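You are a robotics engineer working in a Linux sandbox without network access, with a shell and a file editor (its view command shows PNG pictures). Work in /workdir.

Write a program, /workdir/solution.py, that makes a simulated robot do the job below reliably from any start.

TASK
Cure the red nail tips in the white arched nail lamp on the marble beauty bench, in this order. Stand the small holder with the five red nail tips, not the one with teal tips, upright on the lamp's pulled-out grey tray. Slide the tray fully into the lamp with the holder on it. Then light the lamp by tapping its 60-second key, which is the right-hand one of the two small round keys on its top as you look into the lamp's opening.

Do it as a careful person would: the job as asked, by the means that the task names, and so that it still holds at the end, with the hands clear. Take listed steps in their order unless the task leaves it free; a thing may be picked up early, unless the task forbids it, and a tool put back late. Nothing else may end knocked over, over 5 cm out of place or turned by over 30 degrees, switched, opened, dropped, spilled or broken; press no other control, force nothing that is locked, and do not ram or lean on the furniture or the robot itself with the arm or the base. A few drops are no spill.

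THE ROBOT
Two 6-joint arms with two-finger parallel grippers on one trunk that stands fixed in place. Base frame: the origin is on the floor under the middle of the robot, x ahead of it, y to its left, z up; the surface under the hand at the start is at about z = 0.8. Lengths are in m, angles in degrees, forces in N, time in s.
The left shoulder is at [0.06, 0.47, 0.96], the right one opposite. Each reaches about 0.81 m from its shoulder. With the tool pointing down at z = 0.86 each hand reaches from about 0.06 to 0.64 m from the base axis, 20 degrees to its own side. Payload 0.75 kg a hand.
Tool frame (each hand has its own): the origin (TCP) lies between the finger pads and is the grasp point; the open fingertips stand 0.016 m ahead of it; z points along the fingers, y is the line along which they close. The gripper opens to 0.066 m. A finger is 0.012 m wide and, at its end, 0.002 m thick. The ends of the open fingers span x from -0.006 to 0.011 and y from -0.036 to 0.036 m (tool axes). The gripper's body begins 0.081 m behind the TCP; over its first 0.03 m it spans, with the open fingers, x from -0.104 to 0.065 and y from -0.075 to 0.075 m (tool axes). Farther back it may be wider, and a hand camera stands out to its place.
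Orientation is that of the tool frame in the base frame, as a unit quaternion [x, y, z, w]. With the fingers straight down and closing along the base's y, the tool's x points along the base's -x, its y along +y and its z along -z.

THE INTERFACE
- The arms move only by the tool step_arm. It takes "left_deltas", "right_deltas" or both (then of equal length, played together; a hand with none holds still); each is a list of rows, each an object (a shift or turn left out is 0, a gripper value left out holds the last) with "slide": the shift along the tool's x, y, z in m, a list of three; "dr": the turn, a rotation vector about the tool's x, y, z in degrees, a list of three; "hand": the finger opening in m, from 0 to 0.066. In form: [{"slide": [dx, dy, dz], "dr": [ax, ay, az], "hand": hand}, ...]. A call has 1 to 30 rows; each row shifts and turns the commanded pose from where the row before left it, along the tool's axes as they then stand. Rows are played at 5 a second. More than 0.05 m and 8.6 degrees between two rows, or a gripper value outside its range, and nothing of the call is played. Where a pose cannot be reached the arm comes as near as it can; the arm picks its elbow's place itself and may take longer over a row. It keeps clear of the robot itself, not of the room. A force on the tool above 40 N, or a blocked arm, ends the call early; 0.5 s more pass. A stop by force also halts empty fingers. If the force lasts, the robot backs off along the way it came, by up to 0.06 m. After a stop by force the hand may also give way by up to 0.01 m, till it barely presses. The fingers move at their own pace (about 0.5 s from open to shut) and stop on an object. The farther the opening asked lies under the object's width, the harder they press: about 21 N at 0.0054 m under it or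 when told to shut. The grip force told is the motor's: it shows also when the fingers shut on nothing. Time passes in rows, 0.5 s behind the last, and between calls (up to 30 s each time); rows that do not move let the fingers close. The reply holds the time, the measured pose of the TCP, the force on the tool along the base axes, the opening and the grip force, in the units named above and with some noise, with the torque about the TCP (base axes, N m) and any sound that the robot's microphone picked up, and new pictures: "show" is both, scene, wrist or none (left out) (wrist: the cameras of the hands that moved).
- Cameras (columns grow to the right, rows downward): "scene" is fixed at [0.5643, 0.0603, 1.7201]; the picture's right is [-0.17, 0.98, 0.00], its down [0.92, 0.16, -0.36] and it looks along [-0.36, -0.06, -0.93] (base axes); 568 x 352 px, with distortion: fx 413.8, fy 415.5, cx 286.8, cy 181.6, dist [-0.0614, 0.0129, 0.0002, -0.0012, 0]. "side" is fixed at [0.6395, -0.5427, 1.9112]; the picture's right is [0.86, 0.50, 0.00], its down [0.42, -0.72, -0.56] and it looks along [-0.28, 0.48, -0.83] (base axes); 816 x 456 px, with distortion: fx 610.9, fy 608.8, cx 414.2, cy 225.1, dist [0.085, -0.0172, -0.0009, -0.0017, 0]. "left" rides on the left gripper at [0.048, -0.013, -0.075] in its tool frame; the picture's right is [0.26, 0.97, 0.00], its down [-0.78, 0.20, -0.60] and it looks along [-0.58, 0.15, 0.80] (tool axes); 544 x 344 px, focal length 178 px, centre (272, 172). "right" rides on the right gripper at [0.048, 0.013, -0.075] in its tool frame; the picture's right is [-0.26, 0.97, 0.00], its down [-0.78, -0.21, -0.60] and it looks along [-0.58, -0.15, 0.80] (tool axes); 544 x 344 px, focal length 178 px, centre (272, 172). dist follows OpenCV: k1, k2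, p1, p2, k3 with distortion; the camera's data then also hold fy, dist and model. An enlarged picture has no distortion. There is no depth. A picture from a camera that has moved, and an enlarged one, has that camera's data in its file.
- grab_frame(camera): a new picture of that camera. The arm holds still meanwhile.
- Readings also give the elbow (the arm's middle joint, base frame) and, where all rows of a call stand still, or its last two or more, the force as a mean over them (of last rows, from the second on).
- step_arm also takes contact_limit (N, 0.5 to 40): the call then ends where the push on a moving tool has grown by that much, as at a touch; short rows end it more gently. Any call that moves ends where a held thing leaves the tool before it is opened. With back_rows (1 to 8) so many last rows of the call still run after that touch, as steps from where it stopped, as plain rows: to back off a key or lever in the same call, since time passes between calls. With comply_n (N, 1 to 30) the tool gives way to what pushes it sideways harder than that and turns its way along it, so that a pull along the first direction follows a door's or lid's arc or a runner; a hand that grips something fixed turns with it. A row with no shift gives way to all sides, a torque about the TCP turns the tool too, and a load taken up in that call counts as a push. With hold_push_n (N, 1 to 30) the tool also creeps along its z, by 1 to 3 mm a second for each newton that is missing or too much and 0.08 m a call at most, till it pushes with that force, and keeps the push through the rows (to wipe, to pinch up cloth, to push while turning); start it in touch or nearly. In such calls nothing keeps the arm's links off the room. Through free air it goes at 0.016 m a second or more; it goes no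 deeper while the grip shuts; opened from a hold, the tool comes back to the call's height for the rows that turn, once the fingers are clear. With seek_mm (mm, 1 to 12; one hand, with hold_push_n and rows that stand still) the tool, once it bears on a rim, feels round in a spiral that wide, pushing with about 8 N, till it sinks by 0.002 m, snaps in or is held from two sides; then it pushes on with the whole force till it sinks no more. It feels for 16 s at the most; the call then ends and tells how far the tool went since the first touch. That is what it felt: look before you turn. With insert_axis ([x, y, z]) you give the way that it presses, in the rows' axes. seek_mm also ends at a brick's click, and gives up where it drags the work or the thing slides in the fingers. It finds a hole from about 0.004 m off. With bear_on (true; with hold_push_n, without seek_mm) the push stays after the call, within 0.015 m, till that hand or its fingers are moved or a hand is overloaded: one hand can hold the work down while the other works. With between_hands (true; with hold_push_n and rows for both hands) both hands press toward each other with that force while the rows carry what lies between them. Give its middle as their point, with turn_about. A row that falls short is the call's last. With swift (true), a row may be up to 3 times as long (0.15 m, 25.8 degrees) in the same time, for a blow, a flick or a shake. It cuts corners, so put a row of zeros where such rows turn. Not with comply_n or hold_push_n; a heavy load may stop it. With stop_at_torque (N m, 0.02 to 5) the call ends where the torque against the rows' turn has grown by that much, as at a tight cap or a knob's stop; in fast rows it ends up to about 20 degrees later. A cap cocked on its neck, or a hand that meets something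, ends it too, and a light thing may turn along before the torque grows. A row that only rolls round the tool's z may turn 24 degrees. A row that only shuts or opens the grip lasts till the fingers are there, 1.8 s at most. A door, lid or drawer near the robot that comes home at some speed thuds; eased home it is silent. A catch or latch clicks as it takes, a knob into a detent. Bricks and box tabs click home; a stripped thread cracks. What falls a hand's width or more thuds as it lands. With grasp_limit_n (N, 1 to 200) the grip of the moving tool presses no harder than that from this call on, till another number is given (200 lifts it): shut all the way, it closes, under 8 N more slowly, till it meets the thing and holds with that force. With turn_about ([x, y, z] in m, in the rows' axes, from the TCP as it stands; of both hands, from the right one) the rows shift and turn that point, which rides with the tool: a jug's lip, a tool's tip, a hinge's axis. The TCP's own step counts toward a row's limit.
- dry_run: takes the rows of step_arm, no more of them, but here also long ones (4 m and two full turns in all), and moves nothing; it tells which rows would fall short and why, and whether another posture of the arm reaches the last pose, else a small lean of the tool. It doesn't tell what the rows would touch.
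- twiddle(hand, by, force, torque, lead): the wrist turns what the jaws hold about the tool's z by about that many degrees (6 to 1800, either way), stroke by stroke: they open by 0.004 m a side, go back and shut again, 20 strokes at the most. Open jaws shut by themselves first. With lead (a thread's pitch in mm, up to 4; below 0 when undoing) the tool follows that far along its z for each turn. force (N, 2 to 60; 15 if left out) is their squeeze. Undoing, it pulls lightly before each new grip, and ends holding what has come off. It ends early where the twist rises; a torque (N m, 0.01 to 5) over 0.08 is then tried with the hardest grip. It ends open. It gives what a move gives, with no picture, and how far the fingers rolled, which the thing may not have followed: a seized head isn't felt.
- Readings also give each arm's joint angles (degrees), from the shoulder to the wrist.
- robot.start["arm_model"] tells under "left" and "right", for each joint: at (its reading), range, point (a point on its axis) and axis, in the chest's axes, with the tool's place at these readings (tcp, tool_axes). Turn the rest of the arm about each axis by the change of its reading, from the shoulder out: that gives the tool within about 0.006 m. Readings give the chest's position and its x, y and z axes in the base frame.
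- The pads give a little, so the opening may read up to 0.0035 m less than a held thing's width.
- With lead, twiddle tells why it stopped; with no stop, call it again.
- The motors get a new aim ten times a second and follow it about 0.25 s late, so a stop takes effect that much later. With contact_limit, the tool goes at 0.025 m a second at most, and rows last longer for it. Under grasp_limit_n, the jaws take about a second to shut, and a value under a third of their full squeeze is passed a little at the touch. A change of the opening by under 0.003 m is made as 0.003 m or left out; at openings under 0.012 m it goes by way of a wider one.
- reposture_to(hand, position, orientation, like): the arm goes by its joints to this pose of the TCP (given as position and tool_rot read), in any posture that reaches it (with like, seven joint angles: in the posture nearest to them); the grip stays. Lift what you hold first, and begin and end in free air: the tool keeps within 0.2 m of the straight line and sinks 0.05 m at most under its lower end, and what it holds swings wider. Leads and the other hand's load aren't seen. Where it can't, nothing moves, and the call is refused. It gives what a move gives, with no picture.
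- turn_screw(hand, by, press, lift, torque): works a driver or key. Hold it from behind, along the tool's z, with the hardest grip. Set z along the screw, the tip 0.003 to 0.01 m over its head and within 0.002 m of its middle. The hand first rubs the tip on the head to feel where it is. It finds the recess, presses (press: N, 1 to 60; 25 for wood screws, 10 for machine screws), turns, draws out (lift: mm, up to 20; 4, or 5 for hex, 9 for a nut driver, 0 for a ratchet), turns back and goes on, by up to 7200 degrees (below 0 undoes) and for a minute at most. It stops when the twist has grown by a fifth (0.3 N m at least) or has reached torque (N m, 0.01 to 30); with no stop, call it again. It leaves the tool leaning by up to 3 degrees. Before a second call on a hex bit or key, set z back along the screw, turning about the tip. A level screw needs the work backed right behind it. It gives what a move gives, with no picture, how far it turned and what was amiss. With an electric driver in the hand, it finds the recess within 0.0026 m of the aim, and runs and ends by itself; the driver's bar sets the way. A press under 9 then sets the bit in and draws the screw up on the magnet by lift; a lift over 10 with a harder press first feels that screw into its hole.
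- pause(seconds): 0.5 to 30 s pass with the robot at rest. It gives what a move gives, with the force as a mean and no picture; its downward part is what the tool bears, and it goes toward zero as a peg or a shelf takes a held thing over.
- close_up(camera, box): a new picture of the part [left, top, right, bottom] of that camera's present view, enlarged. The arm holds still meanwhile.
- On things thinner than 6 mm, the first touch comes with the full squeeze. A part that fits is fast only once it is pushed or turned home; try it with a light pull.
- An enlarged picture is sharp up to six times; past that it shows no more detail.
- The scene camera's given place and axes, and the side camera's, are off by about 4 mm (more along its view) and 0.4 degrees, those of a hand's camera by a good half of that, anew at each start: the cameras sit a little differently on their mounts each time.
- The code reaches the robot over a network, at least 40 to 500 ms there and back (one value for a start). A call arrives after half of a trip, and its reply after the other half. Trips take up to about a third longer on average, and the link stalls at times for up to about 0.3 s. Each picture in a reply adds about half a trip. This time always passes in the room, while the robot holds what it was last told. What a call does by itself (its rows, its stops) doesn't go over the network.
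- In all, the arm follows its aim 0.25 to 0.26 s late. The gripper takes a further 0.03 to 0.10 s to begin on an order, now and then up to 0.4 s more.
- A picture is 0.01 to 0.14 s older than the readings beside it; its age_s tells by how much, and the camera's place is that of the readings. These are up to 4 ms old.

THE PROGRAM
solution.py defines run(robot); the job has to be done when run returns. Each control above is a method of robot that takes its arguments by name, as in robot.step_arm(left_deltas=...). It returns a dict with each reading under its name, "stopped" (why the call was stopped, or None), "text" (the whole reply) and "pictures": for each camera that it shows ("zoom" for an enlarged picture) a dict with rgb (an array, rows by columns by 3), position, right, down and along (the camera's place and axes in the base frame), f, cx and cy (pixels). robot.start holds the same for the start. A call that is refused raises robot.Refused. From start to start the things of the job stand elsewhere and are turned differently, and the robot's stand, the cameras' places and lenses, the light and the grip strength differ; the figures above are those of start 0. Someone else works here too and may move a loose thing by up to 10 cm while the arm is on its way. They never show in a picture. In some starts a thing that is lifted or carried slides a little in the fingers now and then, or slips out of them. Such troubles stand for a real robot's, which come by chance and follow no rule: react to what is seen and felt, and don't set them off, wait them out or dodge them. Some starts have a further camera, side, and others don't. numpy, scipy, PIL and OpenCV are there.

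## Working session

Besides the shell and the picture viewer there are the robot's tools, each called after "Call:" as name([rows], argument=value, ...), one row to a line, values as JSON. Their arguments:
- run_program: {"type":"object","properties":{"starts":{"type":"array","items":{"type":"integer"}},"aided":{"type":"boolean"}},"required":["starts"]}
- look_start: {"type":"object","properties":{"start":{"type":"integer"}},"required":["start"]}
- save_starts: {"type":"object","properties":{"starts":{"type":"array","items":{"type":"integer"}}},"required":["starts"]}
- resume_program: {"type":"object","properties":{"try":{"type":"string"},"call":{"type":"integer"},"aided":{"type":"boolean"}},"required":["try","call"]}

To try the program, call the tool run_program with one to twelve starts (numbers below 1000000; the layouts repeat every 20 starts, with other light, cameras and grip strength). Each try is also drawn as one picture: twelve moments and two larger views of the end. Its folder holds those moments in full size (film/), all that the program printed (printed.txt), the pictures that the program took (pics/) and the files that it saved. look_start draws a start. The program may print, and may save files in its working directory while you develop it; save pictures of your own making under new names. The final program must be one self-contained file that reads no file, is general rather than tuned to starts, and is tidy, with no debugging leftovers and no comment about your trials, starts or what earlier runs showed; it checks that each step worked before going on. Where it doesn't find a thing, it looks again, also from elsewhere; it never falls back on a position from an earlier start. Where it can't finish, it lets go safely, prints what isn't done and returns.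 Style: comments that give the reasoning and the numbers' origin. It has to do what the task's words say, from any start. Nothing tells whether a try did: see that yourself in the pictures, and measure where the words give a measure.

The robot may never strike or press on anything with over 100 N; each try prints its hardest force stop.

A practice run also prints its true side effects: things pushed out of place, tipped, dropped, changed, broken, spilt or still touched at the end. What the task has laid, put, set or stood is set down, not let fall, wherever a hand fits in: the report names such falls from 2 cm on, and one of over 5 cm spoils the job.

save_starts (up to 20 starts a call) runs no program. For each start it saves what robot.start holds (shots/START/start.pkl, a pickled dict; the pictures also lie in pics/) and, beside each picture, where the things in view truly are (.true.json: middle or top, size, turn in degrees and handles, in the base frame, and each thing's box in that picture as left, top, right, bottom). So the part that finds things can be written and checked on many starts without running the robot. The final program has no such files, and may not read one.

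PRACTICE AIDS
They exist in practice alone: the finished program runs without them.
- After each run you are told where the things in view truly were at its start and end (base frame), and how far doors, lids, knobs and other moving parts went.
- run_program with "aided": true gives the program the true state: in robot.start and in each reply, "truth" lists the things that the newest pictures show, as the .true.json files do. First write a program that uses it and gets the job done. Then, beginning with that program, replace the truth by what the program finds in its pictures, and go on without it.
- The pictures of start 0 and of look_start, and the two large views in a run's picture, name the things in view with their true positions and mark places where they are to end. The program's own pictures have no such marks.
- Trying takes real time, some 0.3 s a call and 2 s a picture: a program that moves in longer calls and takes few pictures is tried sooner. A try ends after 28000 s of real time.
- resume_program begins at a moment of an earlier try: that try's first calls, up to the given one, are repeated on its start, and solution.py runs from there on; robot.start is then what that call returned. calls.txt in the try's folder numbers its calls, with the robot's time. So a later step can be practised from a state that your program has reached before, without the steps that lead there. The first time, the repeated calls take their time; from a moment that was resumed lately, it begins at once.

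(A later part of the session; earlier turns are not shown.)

View /workdir/dev/a.png

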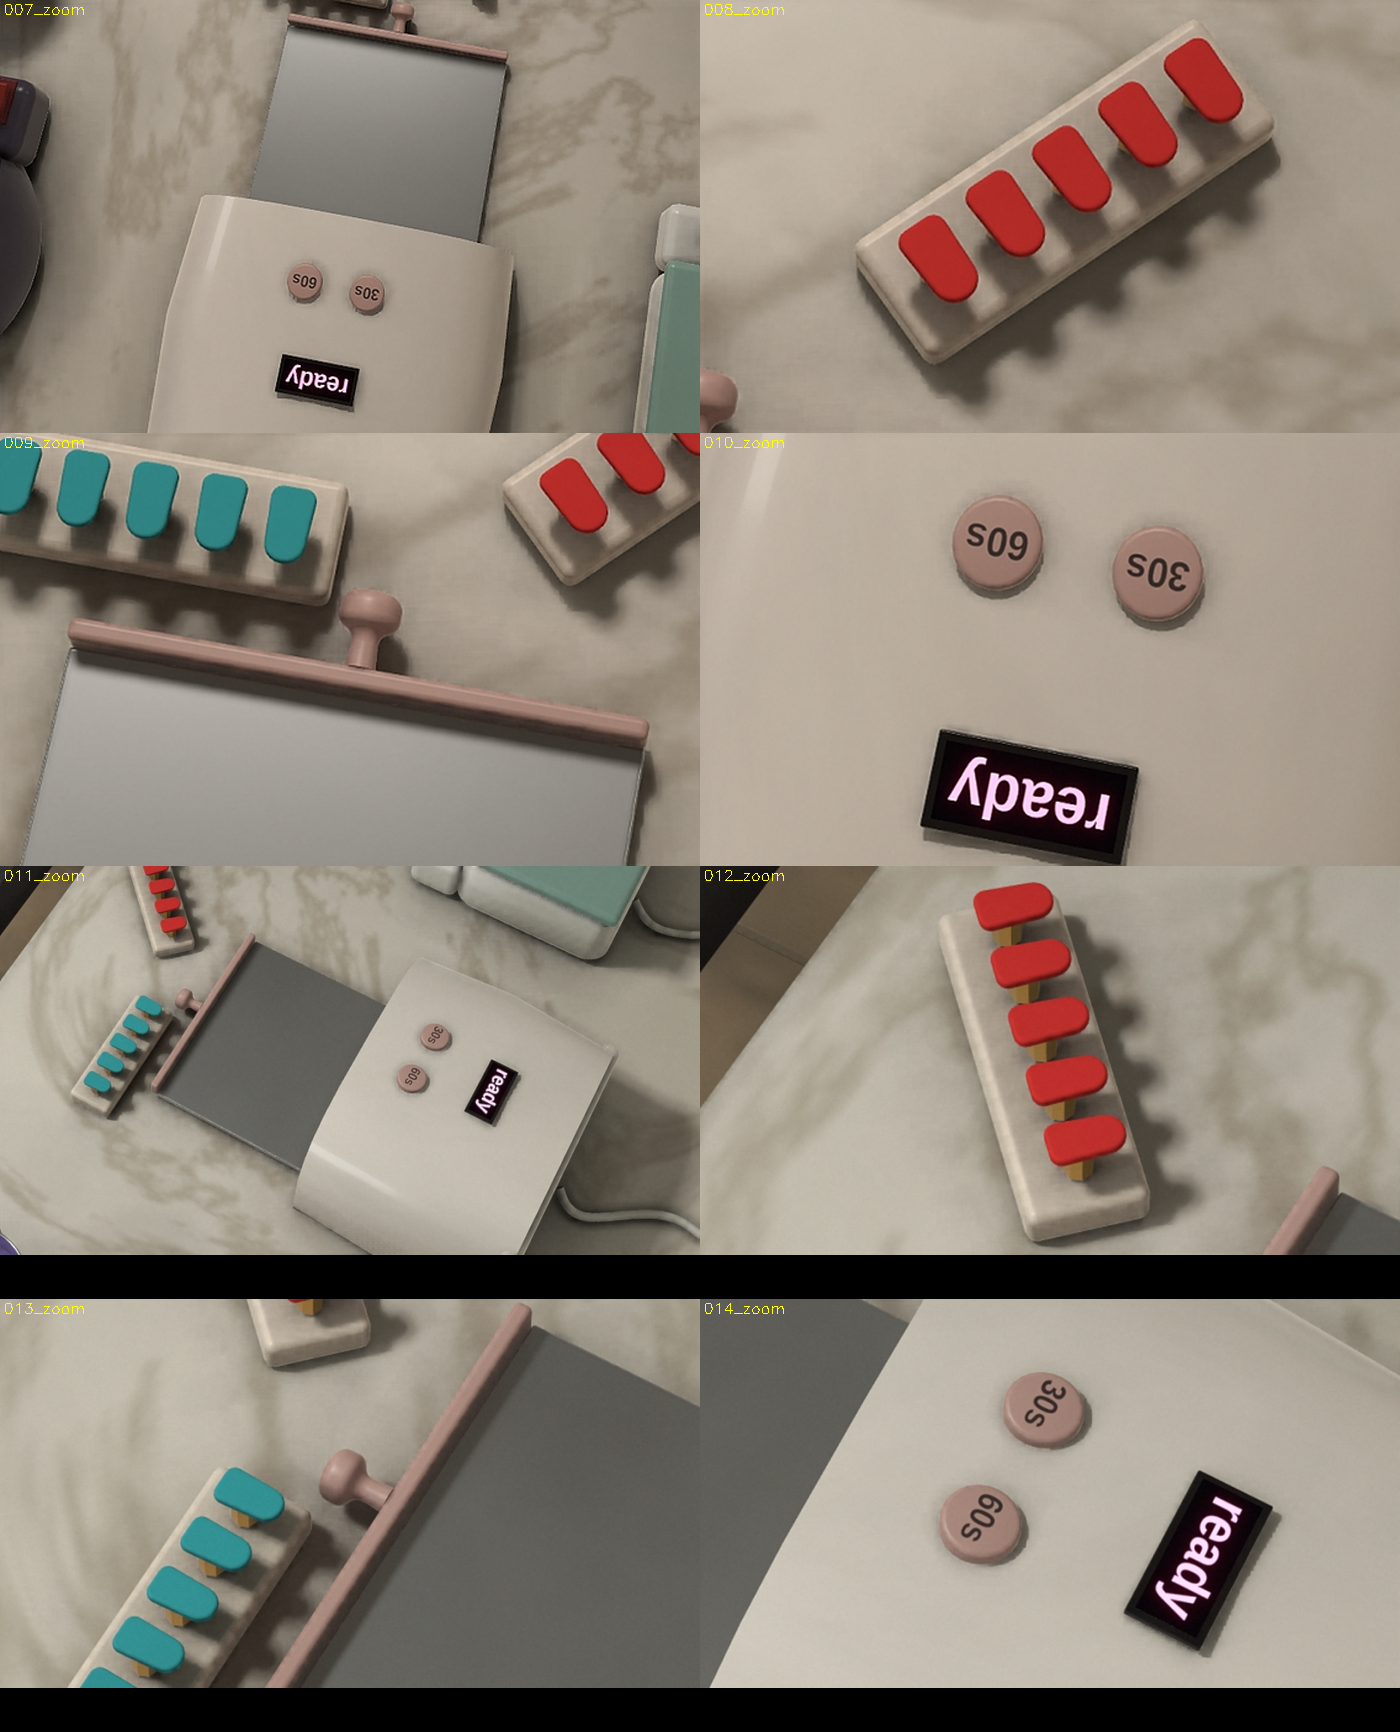

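View /workdir/dev/b.png

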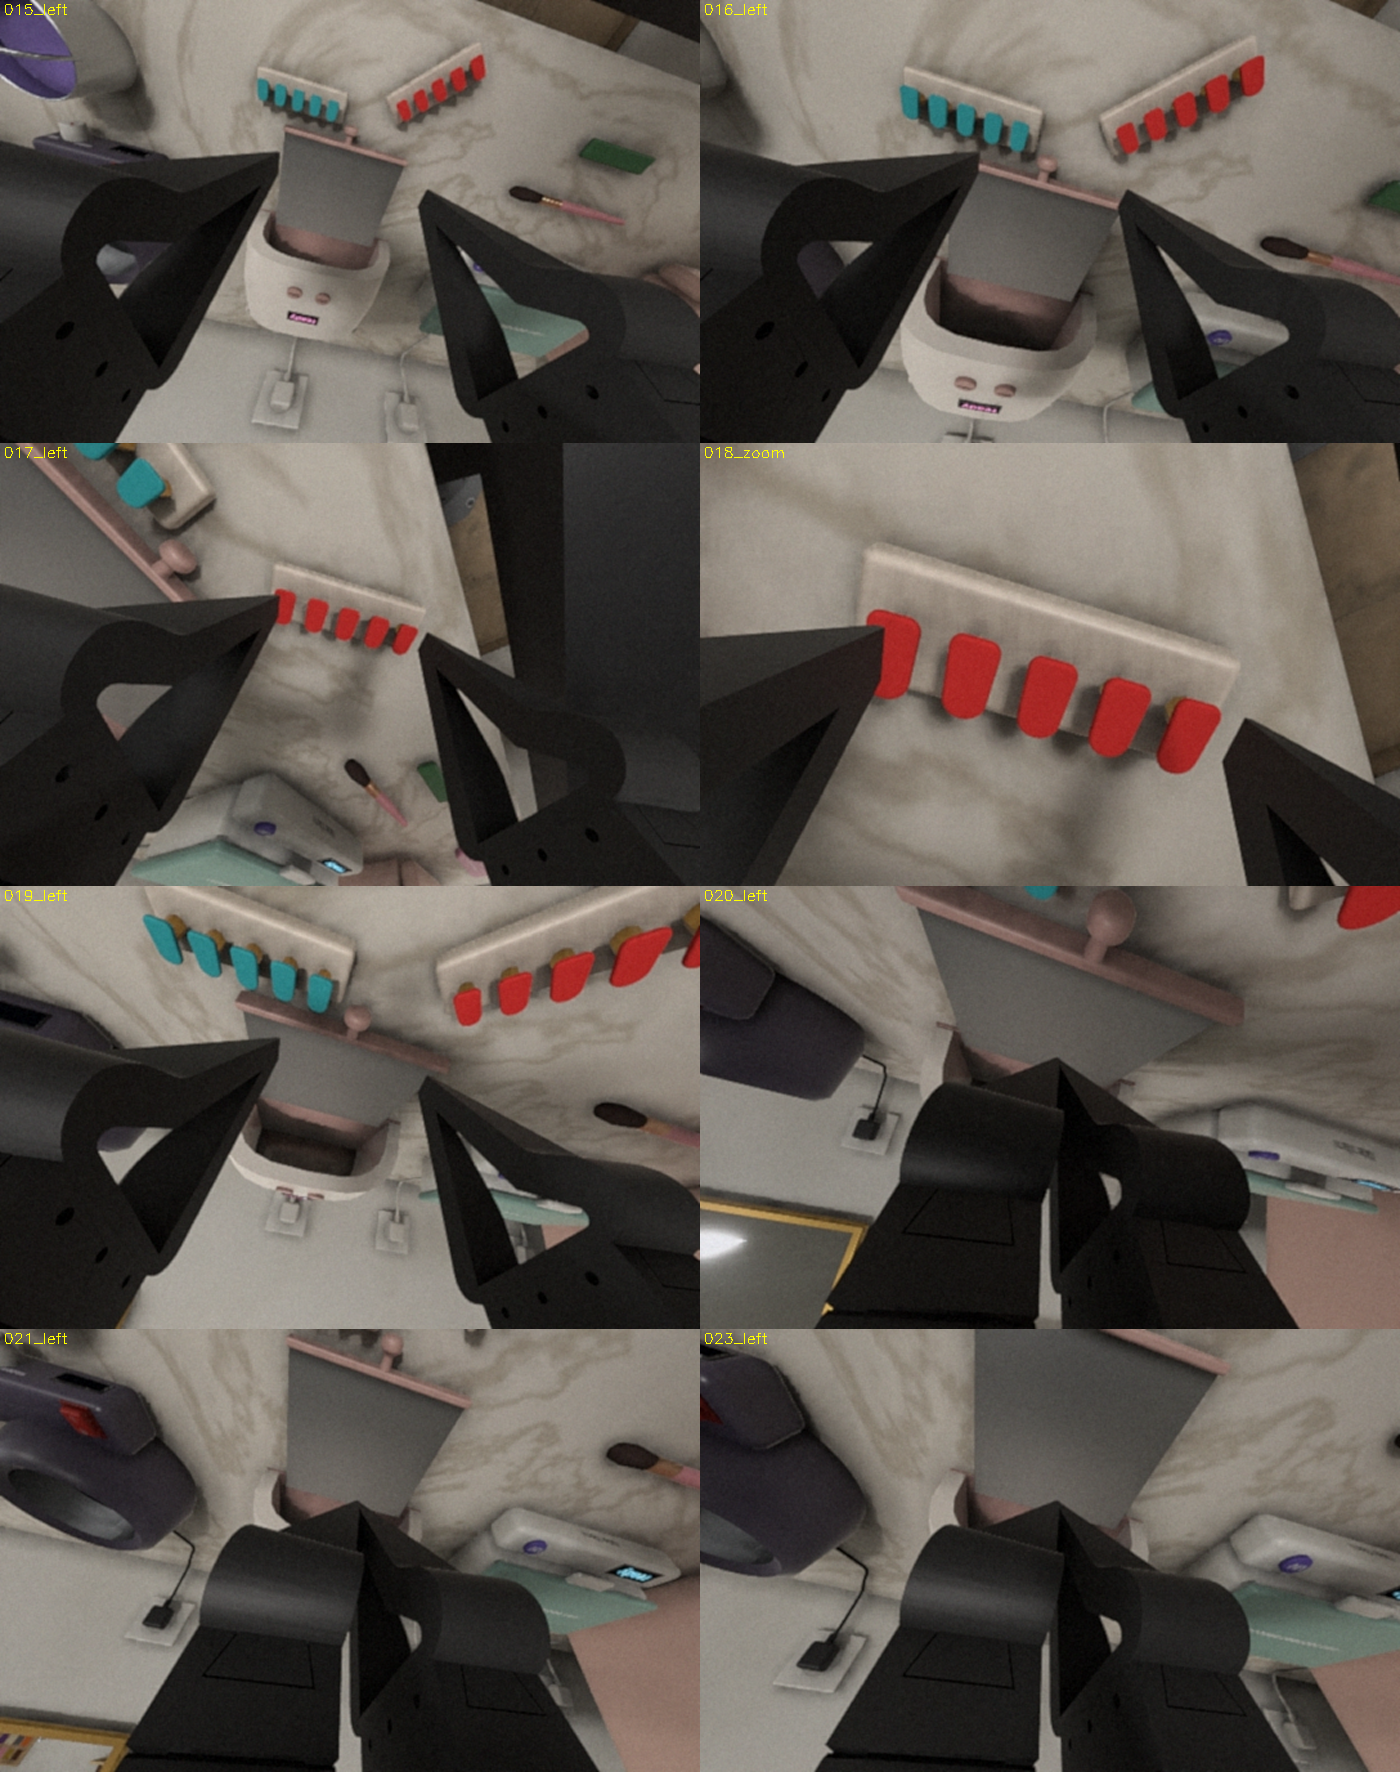

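```bash
cd /workdir; cat > dev/kin.py <<'E'
import numpy as np, pickle
from scipy.spatial.transform import Rotation as Rot
J=[0,1,3,4,5,6]
class Kin:
    def __init__(s,start,h):
        m=start['arm_model'][h]; s.m=m
        s.at=np.array(m['at'])[J]; s.pt=np.array(m['point'])[J]+start['chest position']; s.ax=np.array(m['axis'])[J]; s.ax/=np.linalg.norm(s.ax,axis=1)[:,None]
        s.tcp=np.array(m['tcp'])+start['chest position']; s.R0=Rot.from_matrix(np.array(m['tool_axes']).T).as_matrix()
        s.rng=np.array(m['range'])[J]
    def fk(s,q):
        R=np.eye(3);t=np.zeros(3);P=[];A=[]
        for a,p,d in zip(s.ax,s.pt,np.radians(q-s.at)):
            P.append(R@p+t);A.append(R@a)
            Q=Rot.from_rotvec(a*d).as_matrix(); t=t+R@(p-Q@p); R=R@Q
        p=R@s.tcp+t;A=np.array(A)
        return p,R@s.R0,np.vstack([np.cross(A,p-np.array(P)).T,A.T])
    def ik(s,p,R,q):
        q=np.array(q,float)
        for i in range(50):
            pp,RR,Jm=s.fk(q); e=np.r_[p-pp,Rot.from_matrix(R@RR.T).as_rotvec()]
            if np.abs(e).max()<1e-6:break
            d=np.degrees(np.linalg.solve(Jm.T@Jm+1e-6*np.eye(6),Jm.T@e)); q+=d*min(1,15/np.abs(d).max())
        return q,np.abs(e).max()
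E
cat > dev/t1.py <<'E'
import sys; sys.path.insert(0,'dev')
from kin import *
np.set_printoptions(precision=2,suppress=True,linewidth=200)
st=pickle.load(open('shots/0/start.pkl','rb')); L=pickle.load(open('runs/002_start0/log.pkl','rb'))
K=Kin(st,'left')
for tag,r in L:
    if tag!='go':continue
    q=np.array(r['left_joint angles'])[J]; p,R,_=K.fk(q)
    print(q,(p-r['left_position'])*1000,(Rot.from_matrix(R)*Rot.from_quat(r['left_tool_rot']).inv()).as_rotvec(degrees=True))
    if 'left' in r.get('pictures',{}):
        c=r['pictures']['left']; Rt=Rot.from_quat(r['left_tool_rot'])
        print('    cam in tool',Rt.inv().apply(c['position']-r['left_position'])*1000,Rt.inv().apply([c['right'],c['along']]).ravel()*100)
print(L[-1][1].keys()); print(L[-1][1]['text'])
print(L[-3][1]['text'])
E
python3 dev/t1.py
```

```text
[ 59.7   9.9  68.5   0.  102.2  59.6] [-0.25 -0.37  0.11] [ 0.05 -0.09 -0.05]
[ 35.9 -22.1 104.7   0.2  97.5  36.1] [-0.01  0.15  0.05] [ 0.01 -0.08 -0.  ]
[ 59.8  43.   34.4   0.2 102.3  59.7] [-0.34  0.29  0.17] [-0.02  0.08 -0.09]
    cam in tool [ 48.35 -12.25 -74.92] [ 25.53  96.68   0.05 -57.72  15.2   80.24]
[60.  42.1 55.   0.1 82.6 60. ] [ 0.26 -0.    0.7 ] [ 0.03 -0.11  0.06]
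    cam in tool [ 48.1  -12.95 -74.72] [ 25.57  96.67  -0.05 -57.82  15.34  80.13]
[ 61.6  29.   85.8  -0.1  66.7 106.5] [-0.04 -0.08  0.42] [ 0.01  0.03 -0.01]
    cam in tool [ 48.31 -12.56 -74.81] [ 25.52  96.68  -0.04 -57.75  15.28  80.2 ]
[ 70.5  37.2  73.7 -32.   62.9  84.5] [-0.2  -0.31  0.08] [-0.05 -0.05 -0.  ]
    cam in tool [ 48.4  -12.73 -75.03] [ 25.63  96.66  -0.01 -57.81  15.33  80.14]
[ 69.7  41.   74.4 -50.9  57.9  96. ] [0.26 0.18 0.64] [-0.08  0.01 -0.01]
    cam in tool [ 47.96 -12.43 -75.25] [ 25.56  96.68   0.07 -57.74  15.2   80.21]
[ 62.5  41.   46.3 -17.6  84.   62.6] [-0.04  0.12  0.51] [-0.03  0.04  0.1 ]
    cam in tool [ 47.91 -13.05 -75.38] [ 25.74  96.63   0.03 -57.68  15.34  80.24]
[ 58.4  54.9  17.  -13.4  98.6  55.5] [0.38 0.4  0.31] [-0.02 -0.05  0.04]
    cam in tool [ 48.21 -12.61 -75.03] [ 25.59  96.67   0.02 -57.73  15.26  80.23]
[ 57.5  54.6  28.5 -13.   89.6  56.4] [ 0.18 -0.11  0.15] [-0.06  0.03  0.03]
    cam in tool [ 48.03 -12.92 -75.06] [ 25.59  96.67   0.05 -57.71  15.23  80.24]
[ 58.2  55.4  18.6 -13.2  98.3  55.6] [-0.46 -0.08  0.12] [0.04 0.01 0.02]
dict_keys(['stopped', 'text', 'time', 'left_position', 'left_tool_rot', 'left_ft_force', 'left_wrist_torque', 'left_finger_gap', 'left_finger_force', 'left_joint angles', 'left_elbow', 'left hand out of reach, approached as far as the arm can', 'right_position', 'right_tool_rot', 'right_ft_force', 'right_wrist_torque', 'right_finger_gap', 'right_finger_force', 'right_joint angles', 'right_elbow', "left joints allow a turn about the tool's z of", 'chest position', 'chest axes', 'truth', 'pictures'])
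time: 23.9
left_position: [0.412, -0.0114, 0.9712]
left_tool_rot: [-0.002, 0.991, 0.005, 0.131]
left_ft_force: [-4.4, 8.0, -4.6]
left_wrist_torque: [-0.38, -0.23, -0.07]
left_finger_gap: 0.0
left_finger_force: 16.0
left_joint angles: [58.2, 55.4, 0.0, 18.6, -13.2, 98.3, 55.6]
left_elbow: [0.208, 0.232, 1.0811]
left hand out of reach, approached as far as the arm can: row 3 (row 3: the arm is stretched; short by 0.019 m and 0.0 degrees)
right_position: [0.2518, -0.3295, 1.0995]
right_tool_rot: [0.002, 1.0, 0.002, -0.005]
right_ft_force: [4.7, 4.0, 0.1]
right_wrist_torque: [0.02, -0.09, -0.06]
right_finger_gap: 0.0661
right_finger_force: 0.0
right_joint angles: [35.8, -22.3, 0.0, 104.8, 0.5, 97.8, 36.0]
right_elbow: [0.0118, -0.5041, 1.2601]
left joints allow a turn about the tool's z of: [230.0, -120.0]
chest position: [-0.0002, -0.0001, 0.9601]
chest axes: [[1.0, 0.0, 0.0], [0.0, 1.0, 0.0], [0.0, 0.0, 1.0]]
time: 21.5
left_position: [0.4109, -0.0142, 0.985]
left_tool_rot: [-0.002, 0.99, -0.007, 0.14]
left_ft_force: [-8.8, 13.5, -3.0]
left_wrist_torque: [-0.29, -0.31, -0.08]
left_finger_gap: 0.0
left_finger_force: 15.2
left_joint angles: [58.4, 54.9, 0.0, 17.0, -13.4, 98.6, 55.5]
left_elbow: [0.2059, 0.2319, 1.0839]
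left hand out of reach, approached as far as the arm can: row 2 (row 2: the arm is stretched; short by 0.018 m and 2.0 degrees)
right_position: [0.2519, -0.3294, 1.0994]
right_tool_rot: [0.002, 1.0, 0.002, -0.005]
right_ft_force: [4.6, 3.9, 1.3]
right_wrist_torque: [0.06, -0.1, -0.02]
right_finger_gap: 0.0661
right_finger_force: 0.1
right_joint angles: [35.8, -22.3, 0.0, 104.8, 0.5, 97.8, 36.0]
right_elbow: [0.0132, -0.504, 1.2601]
left joints allow a turn about the tool's z of: [230.0, -120.0]
chest position: [-0.0002, -0.0001, 0.9601]
chest axes: [[1.0, 0.0, 0.0], [0.0, 1.0, 0.0], [0.0, 0.0, 1.0]]
```

```bash
cd /workdir; cat > dev/vis.py <<'E'
import numpy as np, cv2, json, pickle
def load(path):
    c=json.load(open(path+'.json')); c={k:(np.array(v) if isinstance(v,list) else v) for k,v in c.items()}
    c['rgb']=cv2.imread(path+'.png')[:,:,::-1].copy(); return c
def proj(c,P):
    d=np.asarray(P,float)-c['position']; z=d@c['along']; x=(d@c['right'])/z; y=(d@c['down'])/z
    if 'dist' in c:
        k1,k2,p1,p2,k3=c['dist']; r=x*x+y*y; g=1+r*(k1+r*(k2+r*k3)); x,y=x*g+2*p1*x*y+p2*(r+2*x*x),y*g+p1*(r+2*y*y)+2*p2*x*y
    return np.stack([c['cx']+c['f']*x,c['cy']+c.get('fy',c['f'])*y],-1)
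def rect(c,ctr,yaw,w,h,z,res):
    a=np.radians(yaw); ex=np.array([np.cos(a),np.sin(a),0]); ey=np.array([-np.sin(a),np.cos(a),0])
    u=(np.arange(int(w/res))-int(w/res)/2)*res; v=-(np.arange(int(h/res))-int(h/res)/2)*res
    P=np.array([ctr[0],ctr[1],z])+u[None,:,None]*ex+v[:,None,None]*ey
    m=proj(c,P).astype(np.float32)-0.5
    return cv2.remap(c['rgb'],m[...,0],m[...,1],cv2.INTER_CUBIC)
def grid(im,res,step=0.01):
    im=im[:,:,::-1].copy(); H,W=im.shape[:2]; n=int(round(step/res))
    for x in range((W//2)%n,W,n): im[::3,x]=(255,255,0) if x!=W//2 else (0,255,0)
    for y in range((H//2)%n,H,n): im[y,::3]=(255,255,0) if y!=H//2 else (0,255,0)
    return im
E
cat > dev/t2.py <<'E'
import sys; sys.path.insert(0,'dev')
from vis import *
P='runs/002_start0/pics/'
a=[grid(rect(load(P+f),(0.281,0.061),-45,0.14,0.06,z,0.0002),0.0002) for f in('008_zoom','012_zoom') for z in (0.824,0.808)]
b=[grid(rect(load(P+f),(0.36,-0.01),-90,0.175,0.075,0.817,0.00025),0.00025) for f in('009_zoom','013_zoom')]
c=[grid(rect(load(P+f),(0.555,-0.01),-90,0.14,0.1,0.904,0.0002),0.0002) for f in('010_zoom','014_zoom')]
cv2.imwrite('dev/a.png',np.vstack([np.hstack(a[:2]),np.hstack(a[2:]),np.hstack(b)[:,:1400],np.hstack(c)]))
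E
python3 dev/t2.py
```

```text
Traceback (most recent call last):
  File "/workdir/dev/t2.py", line 7, in <module>
    cv2.imwrite('dev/a.png',np.vstack([np.hstack(a[:2]),np.hstack(a[2:]),np.hstack(b)[:,:1400],np.hstack(c)]))
                            ~~~~~~~~~^^^^^^^^^^^^^^^^^^^^^^^^^^^^^^^^^^^^^^^^^^^^^^^^^^^^^^^^^^^^^^^^^^^^^^^^
ValueError: all the input array dimensions except for the concatenation axis must match exactly, but along dimension 1, the array at index 0 has size 1400 and the array at index 2 has size 1398
```

View /workdir/dev/a.png

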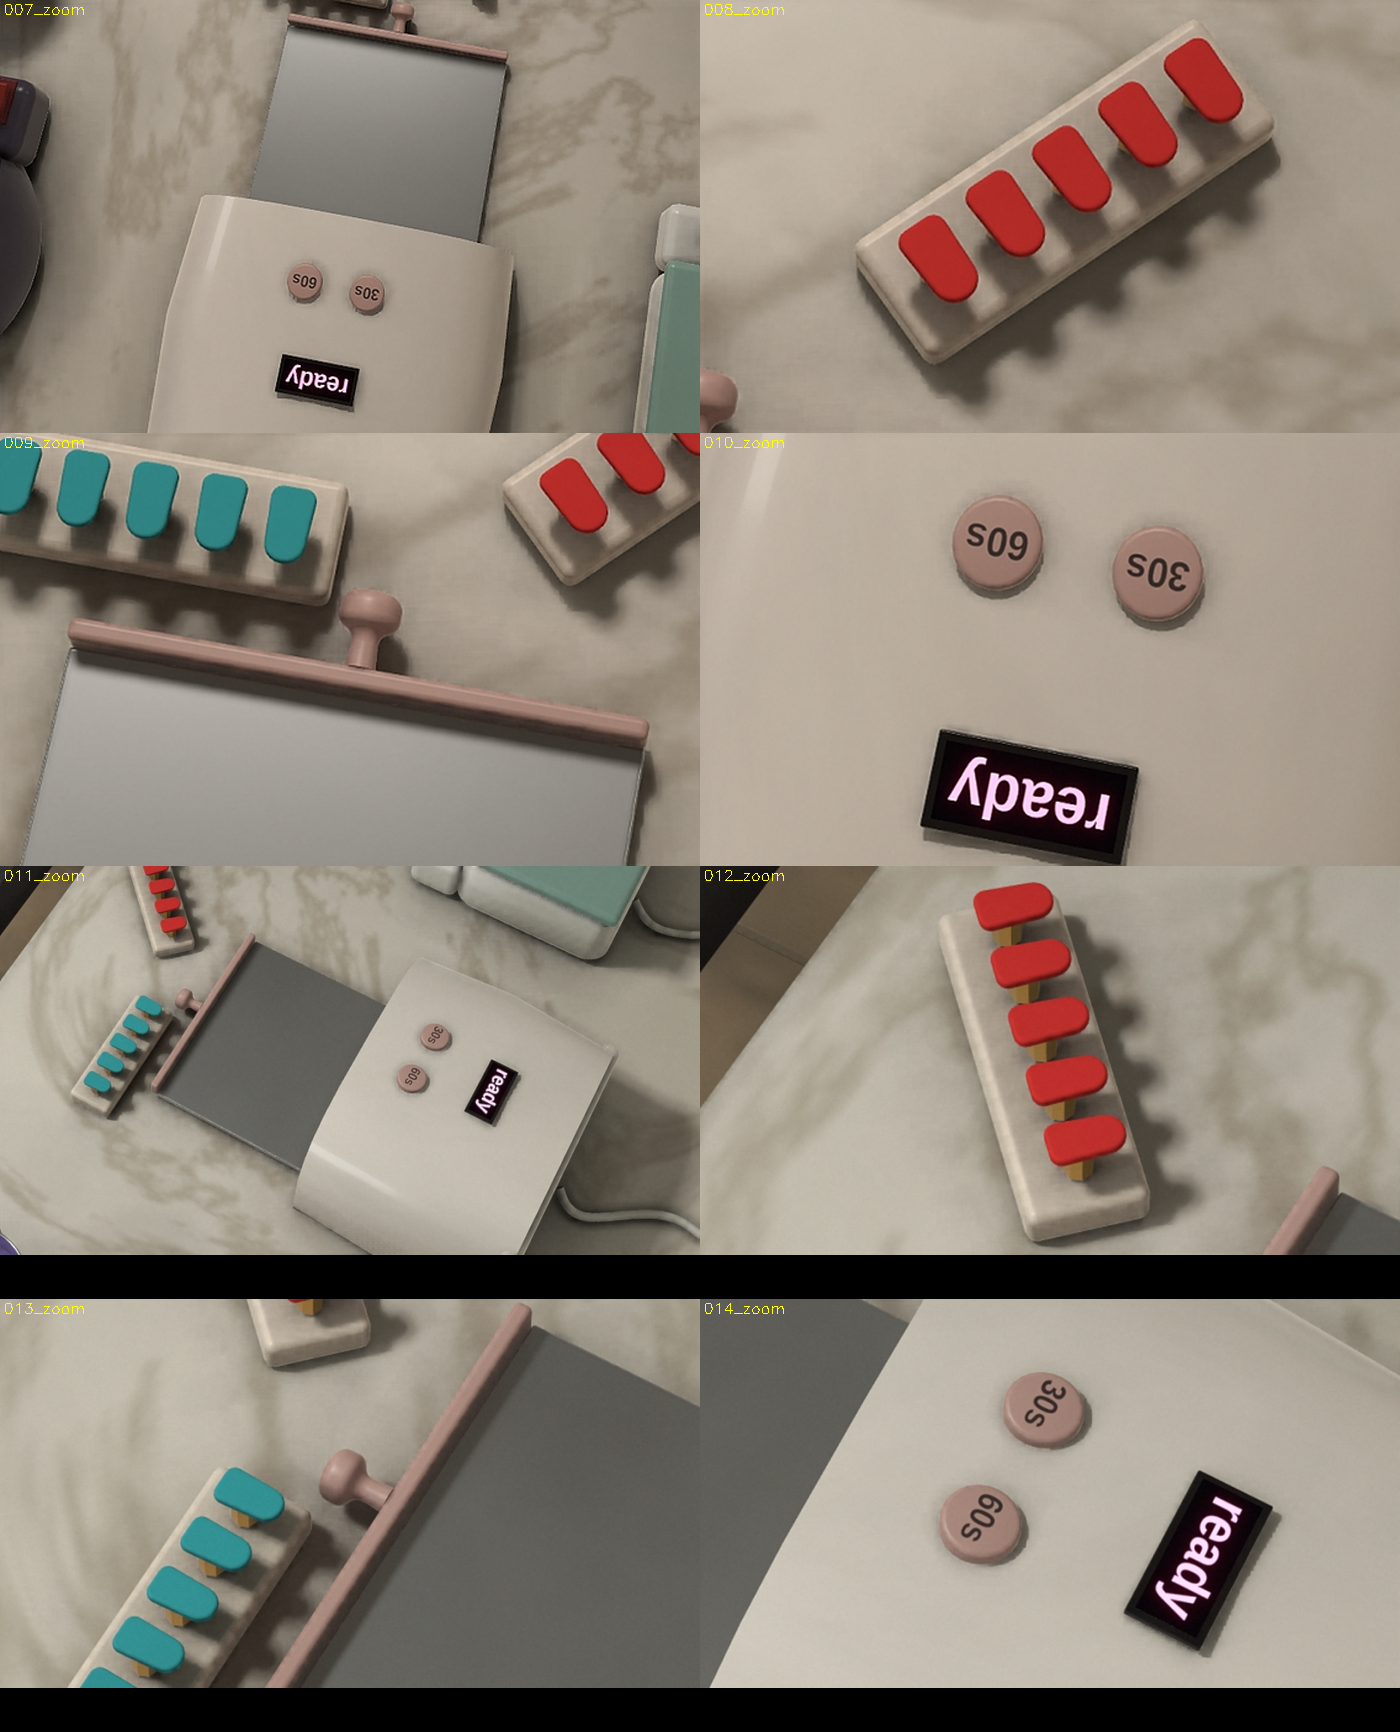

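```bash
cd /workdir; sed -i 's/int(w\/res)/round(w\/res)/g; s/int(h\/res)/round(h\/res)/g' dev/vis.py; python3 dev/t2.py
```

```text
(no output)
```

View /workdir/dev/a.png

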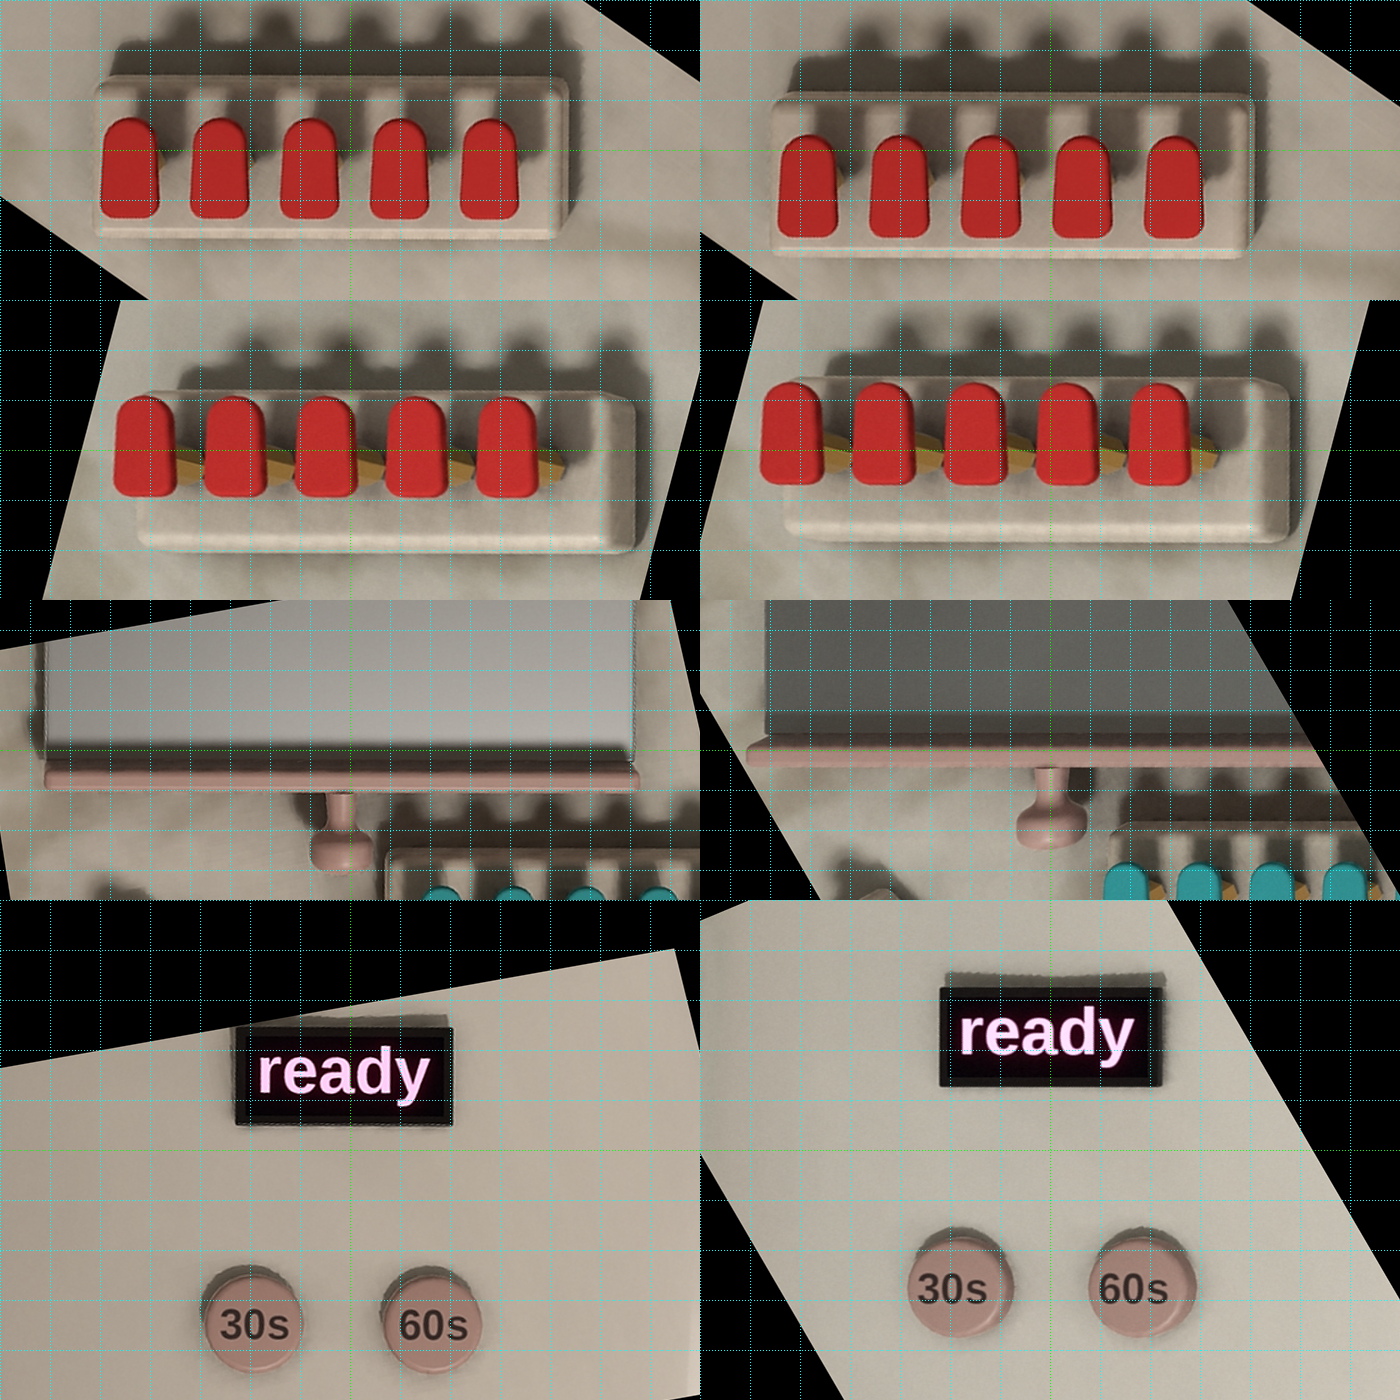

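```bash
cd /workdir; cat > solution.py <<'E'
import numpy as np, pickle
from scipy.spatial.transform import Rotation as Rot
LOG=[]
def pose(r,h): return np.array(r[h+'_position']), Rot.from_quat(r[h+'_tool_rot'])
def rows_to(p,R,p2,R2,hand=None,sp=0.03,sa=7):
    rv=(R.inv()*R2).as_rotvec(); n=int(max(1,np.ceil(np.linalg.norm(p2-p)/sp),np.ceil(np.degrees(np.linalg.norm(rv))/sa)))
    rows=[];Rk=R
    for k in range(n):
        row={'slide':Rk.inv().apply((p2-p)/n).tolist(),'dr':np.degrees(rv/n).tolist()}
        if hand is not None: row['hand']=hand
        rows.append(row); Rk=Rk*Rot.from_rotvec(rv/n)
    return rows
DOWN=Rot.from_quat([0,1,0,0])
Y=lambda a:Rot.from_euler('y',a,degrees=True)
X=lambda a:Rot.from_euler('x',a,degrees=True)
Z=lambda a:Rot.from_euler('z',a,degrees=True)
def run(robot):
    r=robot.start; T={t['name']:t for t in r['truth']}
    o=np.array(T['nail lamp']['centre'])-[0.567,-0.01,0.851]
    LOG.append(('start',None,None,None,r))
    cmd={h:pose(r,h) for h in('left','right')}
    def go(tag,h,p2,R2,hand=None,sp=0.03,still=0,**k):
        rows=rows_to(*cmd[h],np.array(p2,float),R2,hand,sp)+[{'slide':[0,0,0]}]*still
        r=robot.step_arm(**{h+'_deltas':rows},**k); cmd[h]=(np.array(p2,float),R2)
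        LOG.append((tag,h,np.array(p2,float),R2.as_matrix(),r))
        if r['stopped'] or 'reach' in r['text']: print(tag,h,p2,r['text'])
        return r
    for h,s in(('left',1),('right',-1)): go('park',h,[0.25,0.33*s,1.1],DOWN)
    for h,s in(('left',1),('right',-1)):
        for p,R in (([0.30,0,1.0],DOWN),([0.30,0,0.92],DOWN),([0.27,0.03*s,0.9],Z(40)*DOWN),([0.27,0.0,0.9],Z(-40)*DOWN),([0.33,0,0.95],Y(-15)*DOWN),([0.28,0,0.93],Y(-30)*DOWN),
                    ([0.40,0,0.93],X(-20*s)*Z(90*s)*DOWN),([0.40,0,0.93],X(-20*s)*DOWN),([0.40,0,0.93],X(-20*s)*Z(-90*s)*DOWN),([0.38,0,0.98],Z(-45*s)*Y(-20)*DOWN),([0.50,0,0.97],Z(-45*s)*Y(-45)*DOWN),([0.30,0,0.92],DOWN)):
            go('look',h,np.array(p)+o*[0.3,1,0],R,still=2,show='wrist')
        p=np.array([0.30,0,0.92])+o*[0.3,1,0]
        if h=='left':
          for d in ([0,0,-1],[0,0,1],[1,0,0],[-1,0,0],[0,1,0],[0,-1,0]):
            for i in range(6):
                p=p+np.array(d)*0.004; go('small',h,p,DOWN)
        go('park',h,[0.25,0.33*s,1.1],DOWN)
    pickle.dump(LOG,open('log.pkl','wb'))
E
```

```text
(no output)
```

Call:
run_program(starts=[0,2], aided=true)

```text
start 0: the program ran to its end; ended at 108 s after 64 calls; force stops 0; side effects: none; picture: runs/003_start0/film.png
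truly, at the start (base frame, m): nail tip stand middle [0.281, 0.061, 0.812], turned -45.0 degrees; nail lamp tray inside top [0.425, -0.01, 0.809], turned -90.0 degrees; nail lamp tray middle [0.424, -0.01, 0.808], slid to 0.115 (shut 0.0, open 0.115); nail lamp sixty second button middle [0.53, -0.028, 0.901], slid to -0.0 (shut 0.0, open 0.003); nail tip stand middle [0.326, -0.07, 0.812], turned -90.0 degrees; wax pot middle [0.34, -0.29, 0.851], turned -90.0 degrees; ultraviolet steriliser start button middle [0.458, 0.21, 0.846], slid to -0.0 (shut 0.0, open 0.003); wax warmer power switch middle [0.455, -0.25, 0.855], turned to -7.0 degrees (shut -7.0, open 7.0); nail lamp thirty second button middle [0.53, 0.008, 0.901], slid to -0.0 (shut 0.0, open 0.003); hair slide middle [0.29, 0.29, 0.806], turned -90.0 degrees; face brush middle [0.36, 0.29, 0.807], turned -90.0 degrees; wax warmer heat dial middle [0.429, -0.32, 0.824], turned to 0.0 degrees (shut 0.0, open 90.0); nail lamp middle [0.567, -0.01, 0.851], turned -90.0 degrees; ultraviolet steriliser lid middle [0.539, 0.29, 0.866], turned to -0.0 degrees (shut 0.0, open 100.0); ultraviolet steriliser middle [0.521, 0.29, 0.829], turned -90.0 degrees; wax warmer middle [0.535, -0.29, 0.842], turned -90.0 degrees
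truly, at the end (base frame, m): nail tip stand middle [0.281, 0.061, 0.812], turned -45.0 degrees; nail lamp tray inside top [0.425, -0.01, 0.809], turned -90.0 degrees; nail lamp tray middle [0.424, -0.01, 0.808], slid to 0.115 (shut 0.0, open 0.115); nail lamp sixty second button middle [0.53, -0.028, 0.901], slid to -0.0 (shut 0.0, open 0.003); cosmetics fridge power switch middle [0.415, 0.54, 1.097], turned to 7.0 degrees (shut -7.0, open 7.0); wax pot middle [0.34, -0.29, 0.851], turned -90.0 degrees; hair slide middle [0.29, 0.29, 0.806], turned -90.0 degrees; face brush middle [0.36, 0.29, 0.807], turned -90.0 degrees; wax warmer power switch middle [0.455, -0.25, 0.855], turned to -7.0 degrees (shut -7.0, open 7.0); wax warmer heat dial middle [0.429, -0.32, 0.824], turned to 0.0 degrees (shut 0.0, open 90.0); ultraviolet steriliser start button middle [0.458, 0.21, 0.846], slid to -0.0 (shut 0.0, open 0.003); heated roller middle [0.33, -0.56, 0.833], turned -90.0 degrees; cosmetics fridge door middle [0.405, 0.609, 0.94], turned to 0.0 degrees (shut 0.0, open 110.0); ultraviolet steriliser lid middle [0.539, 0.29, 0.866], turned to -0.0 degrees (shut 0.0, open 100.0); ultraviolet steriliser middle [0.521, 0.29, 0.829], turned -90.0 degrees; wax warmer middle [0.535, -0.29, 0.842], turned -90.0 degrees
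truly, parts that move: nail lamp tray slides from 0 (shut) to 115 (open) mm: 115 at the start, 115 to 115 on the way, 115 at the end; nail lamp sixty second button slides from 0 (shut) to 3 (open) mm: -0 at the start, -0 to -0 on the way, -0 at the end; ultraviolet steriliser start button slides from 0 (shut) to 3 (open) mm: -0 at the start, -0 to -0 on the way, -0 at the end; wax warmer power switch turns from -7 (shut) to 7 (open) degrees: -7 at the start, -7 to -7 on the way, -7 at the end; nail lamp thirty second button slides from 0 (shut) to 3 (open) mm: -0 at the start, -0 to -0 on the way, -0 at the end; wax warmer heat dial turns from 0 (shut) to 90 (open) degrees: 0 at the start, 0 to 0 on the way, 0 at the end; ultraviolet steriliser lid turns from 0 (shut) to 100 (open) degrees: -0 at the start, -0 to -0 on the way, -0 at the end; cosmetics fridge power switch turns from -7 (shut) to 7 (open) degrees: 7 at the start, 7 to 7 on the way, 7 at the end

start 2: the program ran to its end; ended at 112 s after 64 calls; force stops 0; side effects: none; picture: runs/003_start2/film.png
truly, at the start (base frame, m): nail tip stand middle [0.397, 0.092, 0.812], turned -5.0 degrees; nail lamp tray inside top [0.425, -0.01, 0.809], turned -90.0 degrees; nail lamp tray middle [0.424, -0.01, 0.808], slid to 0.115 (shut 0.0, open 0.115); nail lamp sixty second button middle [0.53, -0.028, 0.901], slid to -0.0 (shut 0.0, open 0.003); nail tip stand middle [0.29, 0.061, 0.812], turned -90.0 degrees; ultraviolet steriliser start button middle [0.458, 0.21, 0.846], slid to -0.0 (shut 0.0, open 0.003); wax pot middle [0.34, -0.29, 0.851], turned -90.0 degrees; wax warmer power switch middle [0.455, -0.25, 0.855], turned to -7.0 degrees (shut -7.0, open 7.0); hair slide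 middle [0.29, 0.29, 0.806], turned -90.0 degrees; nail lamp thirty second button middle [0.53, 0.008, 0.901], slid to -0.0 (shut 0.0, open 0.003); face brush middle [0.36, 0.29, 0.807], turned -90.0 degrees; wax warmer heat dial middle [0.429, -0.32, 0.824], turned to 0.0 degrees (shut 0.0, open 90.0); nail lamp middle [0.567, -0.01, 0.851], turned -90.0 degrees; ultraviolet steriliser lid middle [0.539, 0.29, 0.866], turned to -0.0 degrees (shut 0.0, open 100.0); ultraviolet steriliser middle [0.521, 0.29, 0.829], turned -90.0 degrees; wax warmer middle [0.535, -0.29, 0.842], turned -90.0 degrees
truly, at the end (base frame, m): nail tip stand middle [0.397, 0.092, 0.812], turned -5.0 degrees; nail lamp tray inside top [0.425, -0.01, 0.809], turned -90.0 degrees; nail lamp tray middle [0.424, -0.01, 0.808], slid to 0.115 (shut 0.0, open 0.115); nail lamp sixty second button middle [0.53, -0.028, 0.901], slid to -0.0 (shut 0.0, open 0.003); cosmetics fridge power switch middle [0.415, 0.54, 1.097], turned to 7.0 degrees (shut -7.0, open 7.0); wax pot middle [0.34, -0.29, 0.851], turned -90.0 degrees; hair slide middle [0.29, 0.29, 0.806], turned -90.0 degrees; face brush middle [0.36, 0.29, 0.807], turned -90.0 degrees; wax warmer heat dial middle [0.429, -0.32, 0.824], turned to 0.0 degrees (shut 0.0, open 90.0); wax warmer power switch middle [0.455, -0.25, 0.855], turned to -7.0 degrees (shut -7.0, open 7.0); ultraviolet steriliser start button middle [0.458, 0.21, 0.846], slid to -0.0 (shut 0.0, open 0.003); cosmetics fridge door middle [0.405, 0.609, 0.94], turned to 0.0 degrees (shut 0.0, open 110.0); heated roller middle [0.33, -0.56, 0.833], turned -90.0 degrees; ultraviolet steriliser lid middle [0.539, 0.29, 0.866], turned to -0.0 degrees (shut 0.0, open 100.0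); ultraviolet steriliser middle [0.521, 0.29, 0.829], turned -90.0 degrees; wax warmer middle [0.535, -0.29, 0.842], turned -90.0 degrees
truly, parts that move: nail lamp tray slides from 0 (shut) to 115 (open) mm: 115 at the start, 115 to 115 on the way, 115 at the end; nail lamp sixty second button slides from 0 (shut) to 3 (open) mm: -0 at the start, -0 to -0 on the way, -0 at the end; ultraviolet steriliser start button slides from 0 (shut) to 3 (open) mm: -0 at the start, -0 to -0 on the way, -0 at the end; wax warmer power switch turns from -7 (shut) to 7 (open) degrees: -7 at the start, -7 to -7 on the way, -7 at the end; nail lamp thirty second button slides from 0 (shut) to 3 (open) mm: -0 at the start, -0 to -0 on the way, -0 at the end; wax warmer heat dial turns from 0 (shut) to 90 (open) degrees: 0 at the start, 0 to 0 on the way, 0 at the end; ultraviolet steriliser lid turns from 0 (shut) to 100 (open) degrees: -0 at the start, -0 to -0 on the way, -0 at the end; cosmetics fridge power switch turns from -7 (shut) to 7 (open) degrees: 7 at the start, 7 to 7 on the way, 7 at the end
```

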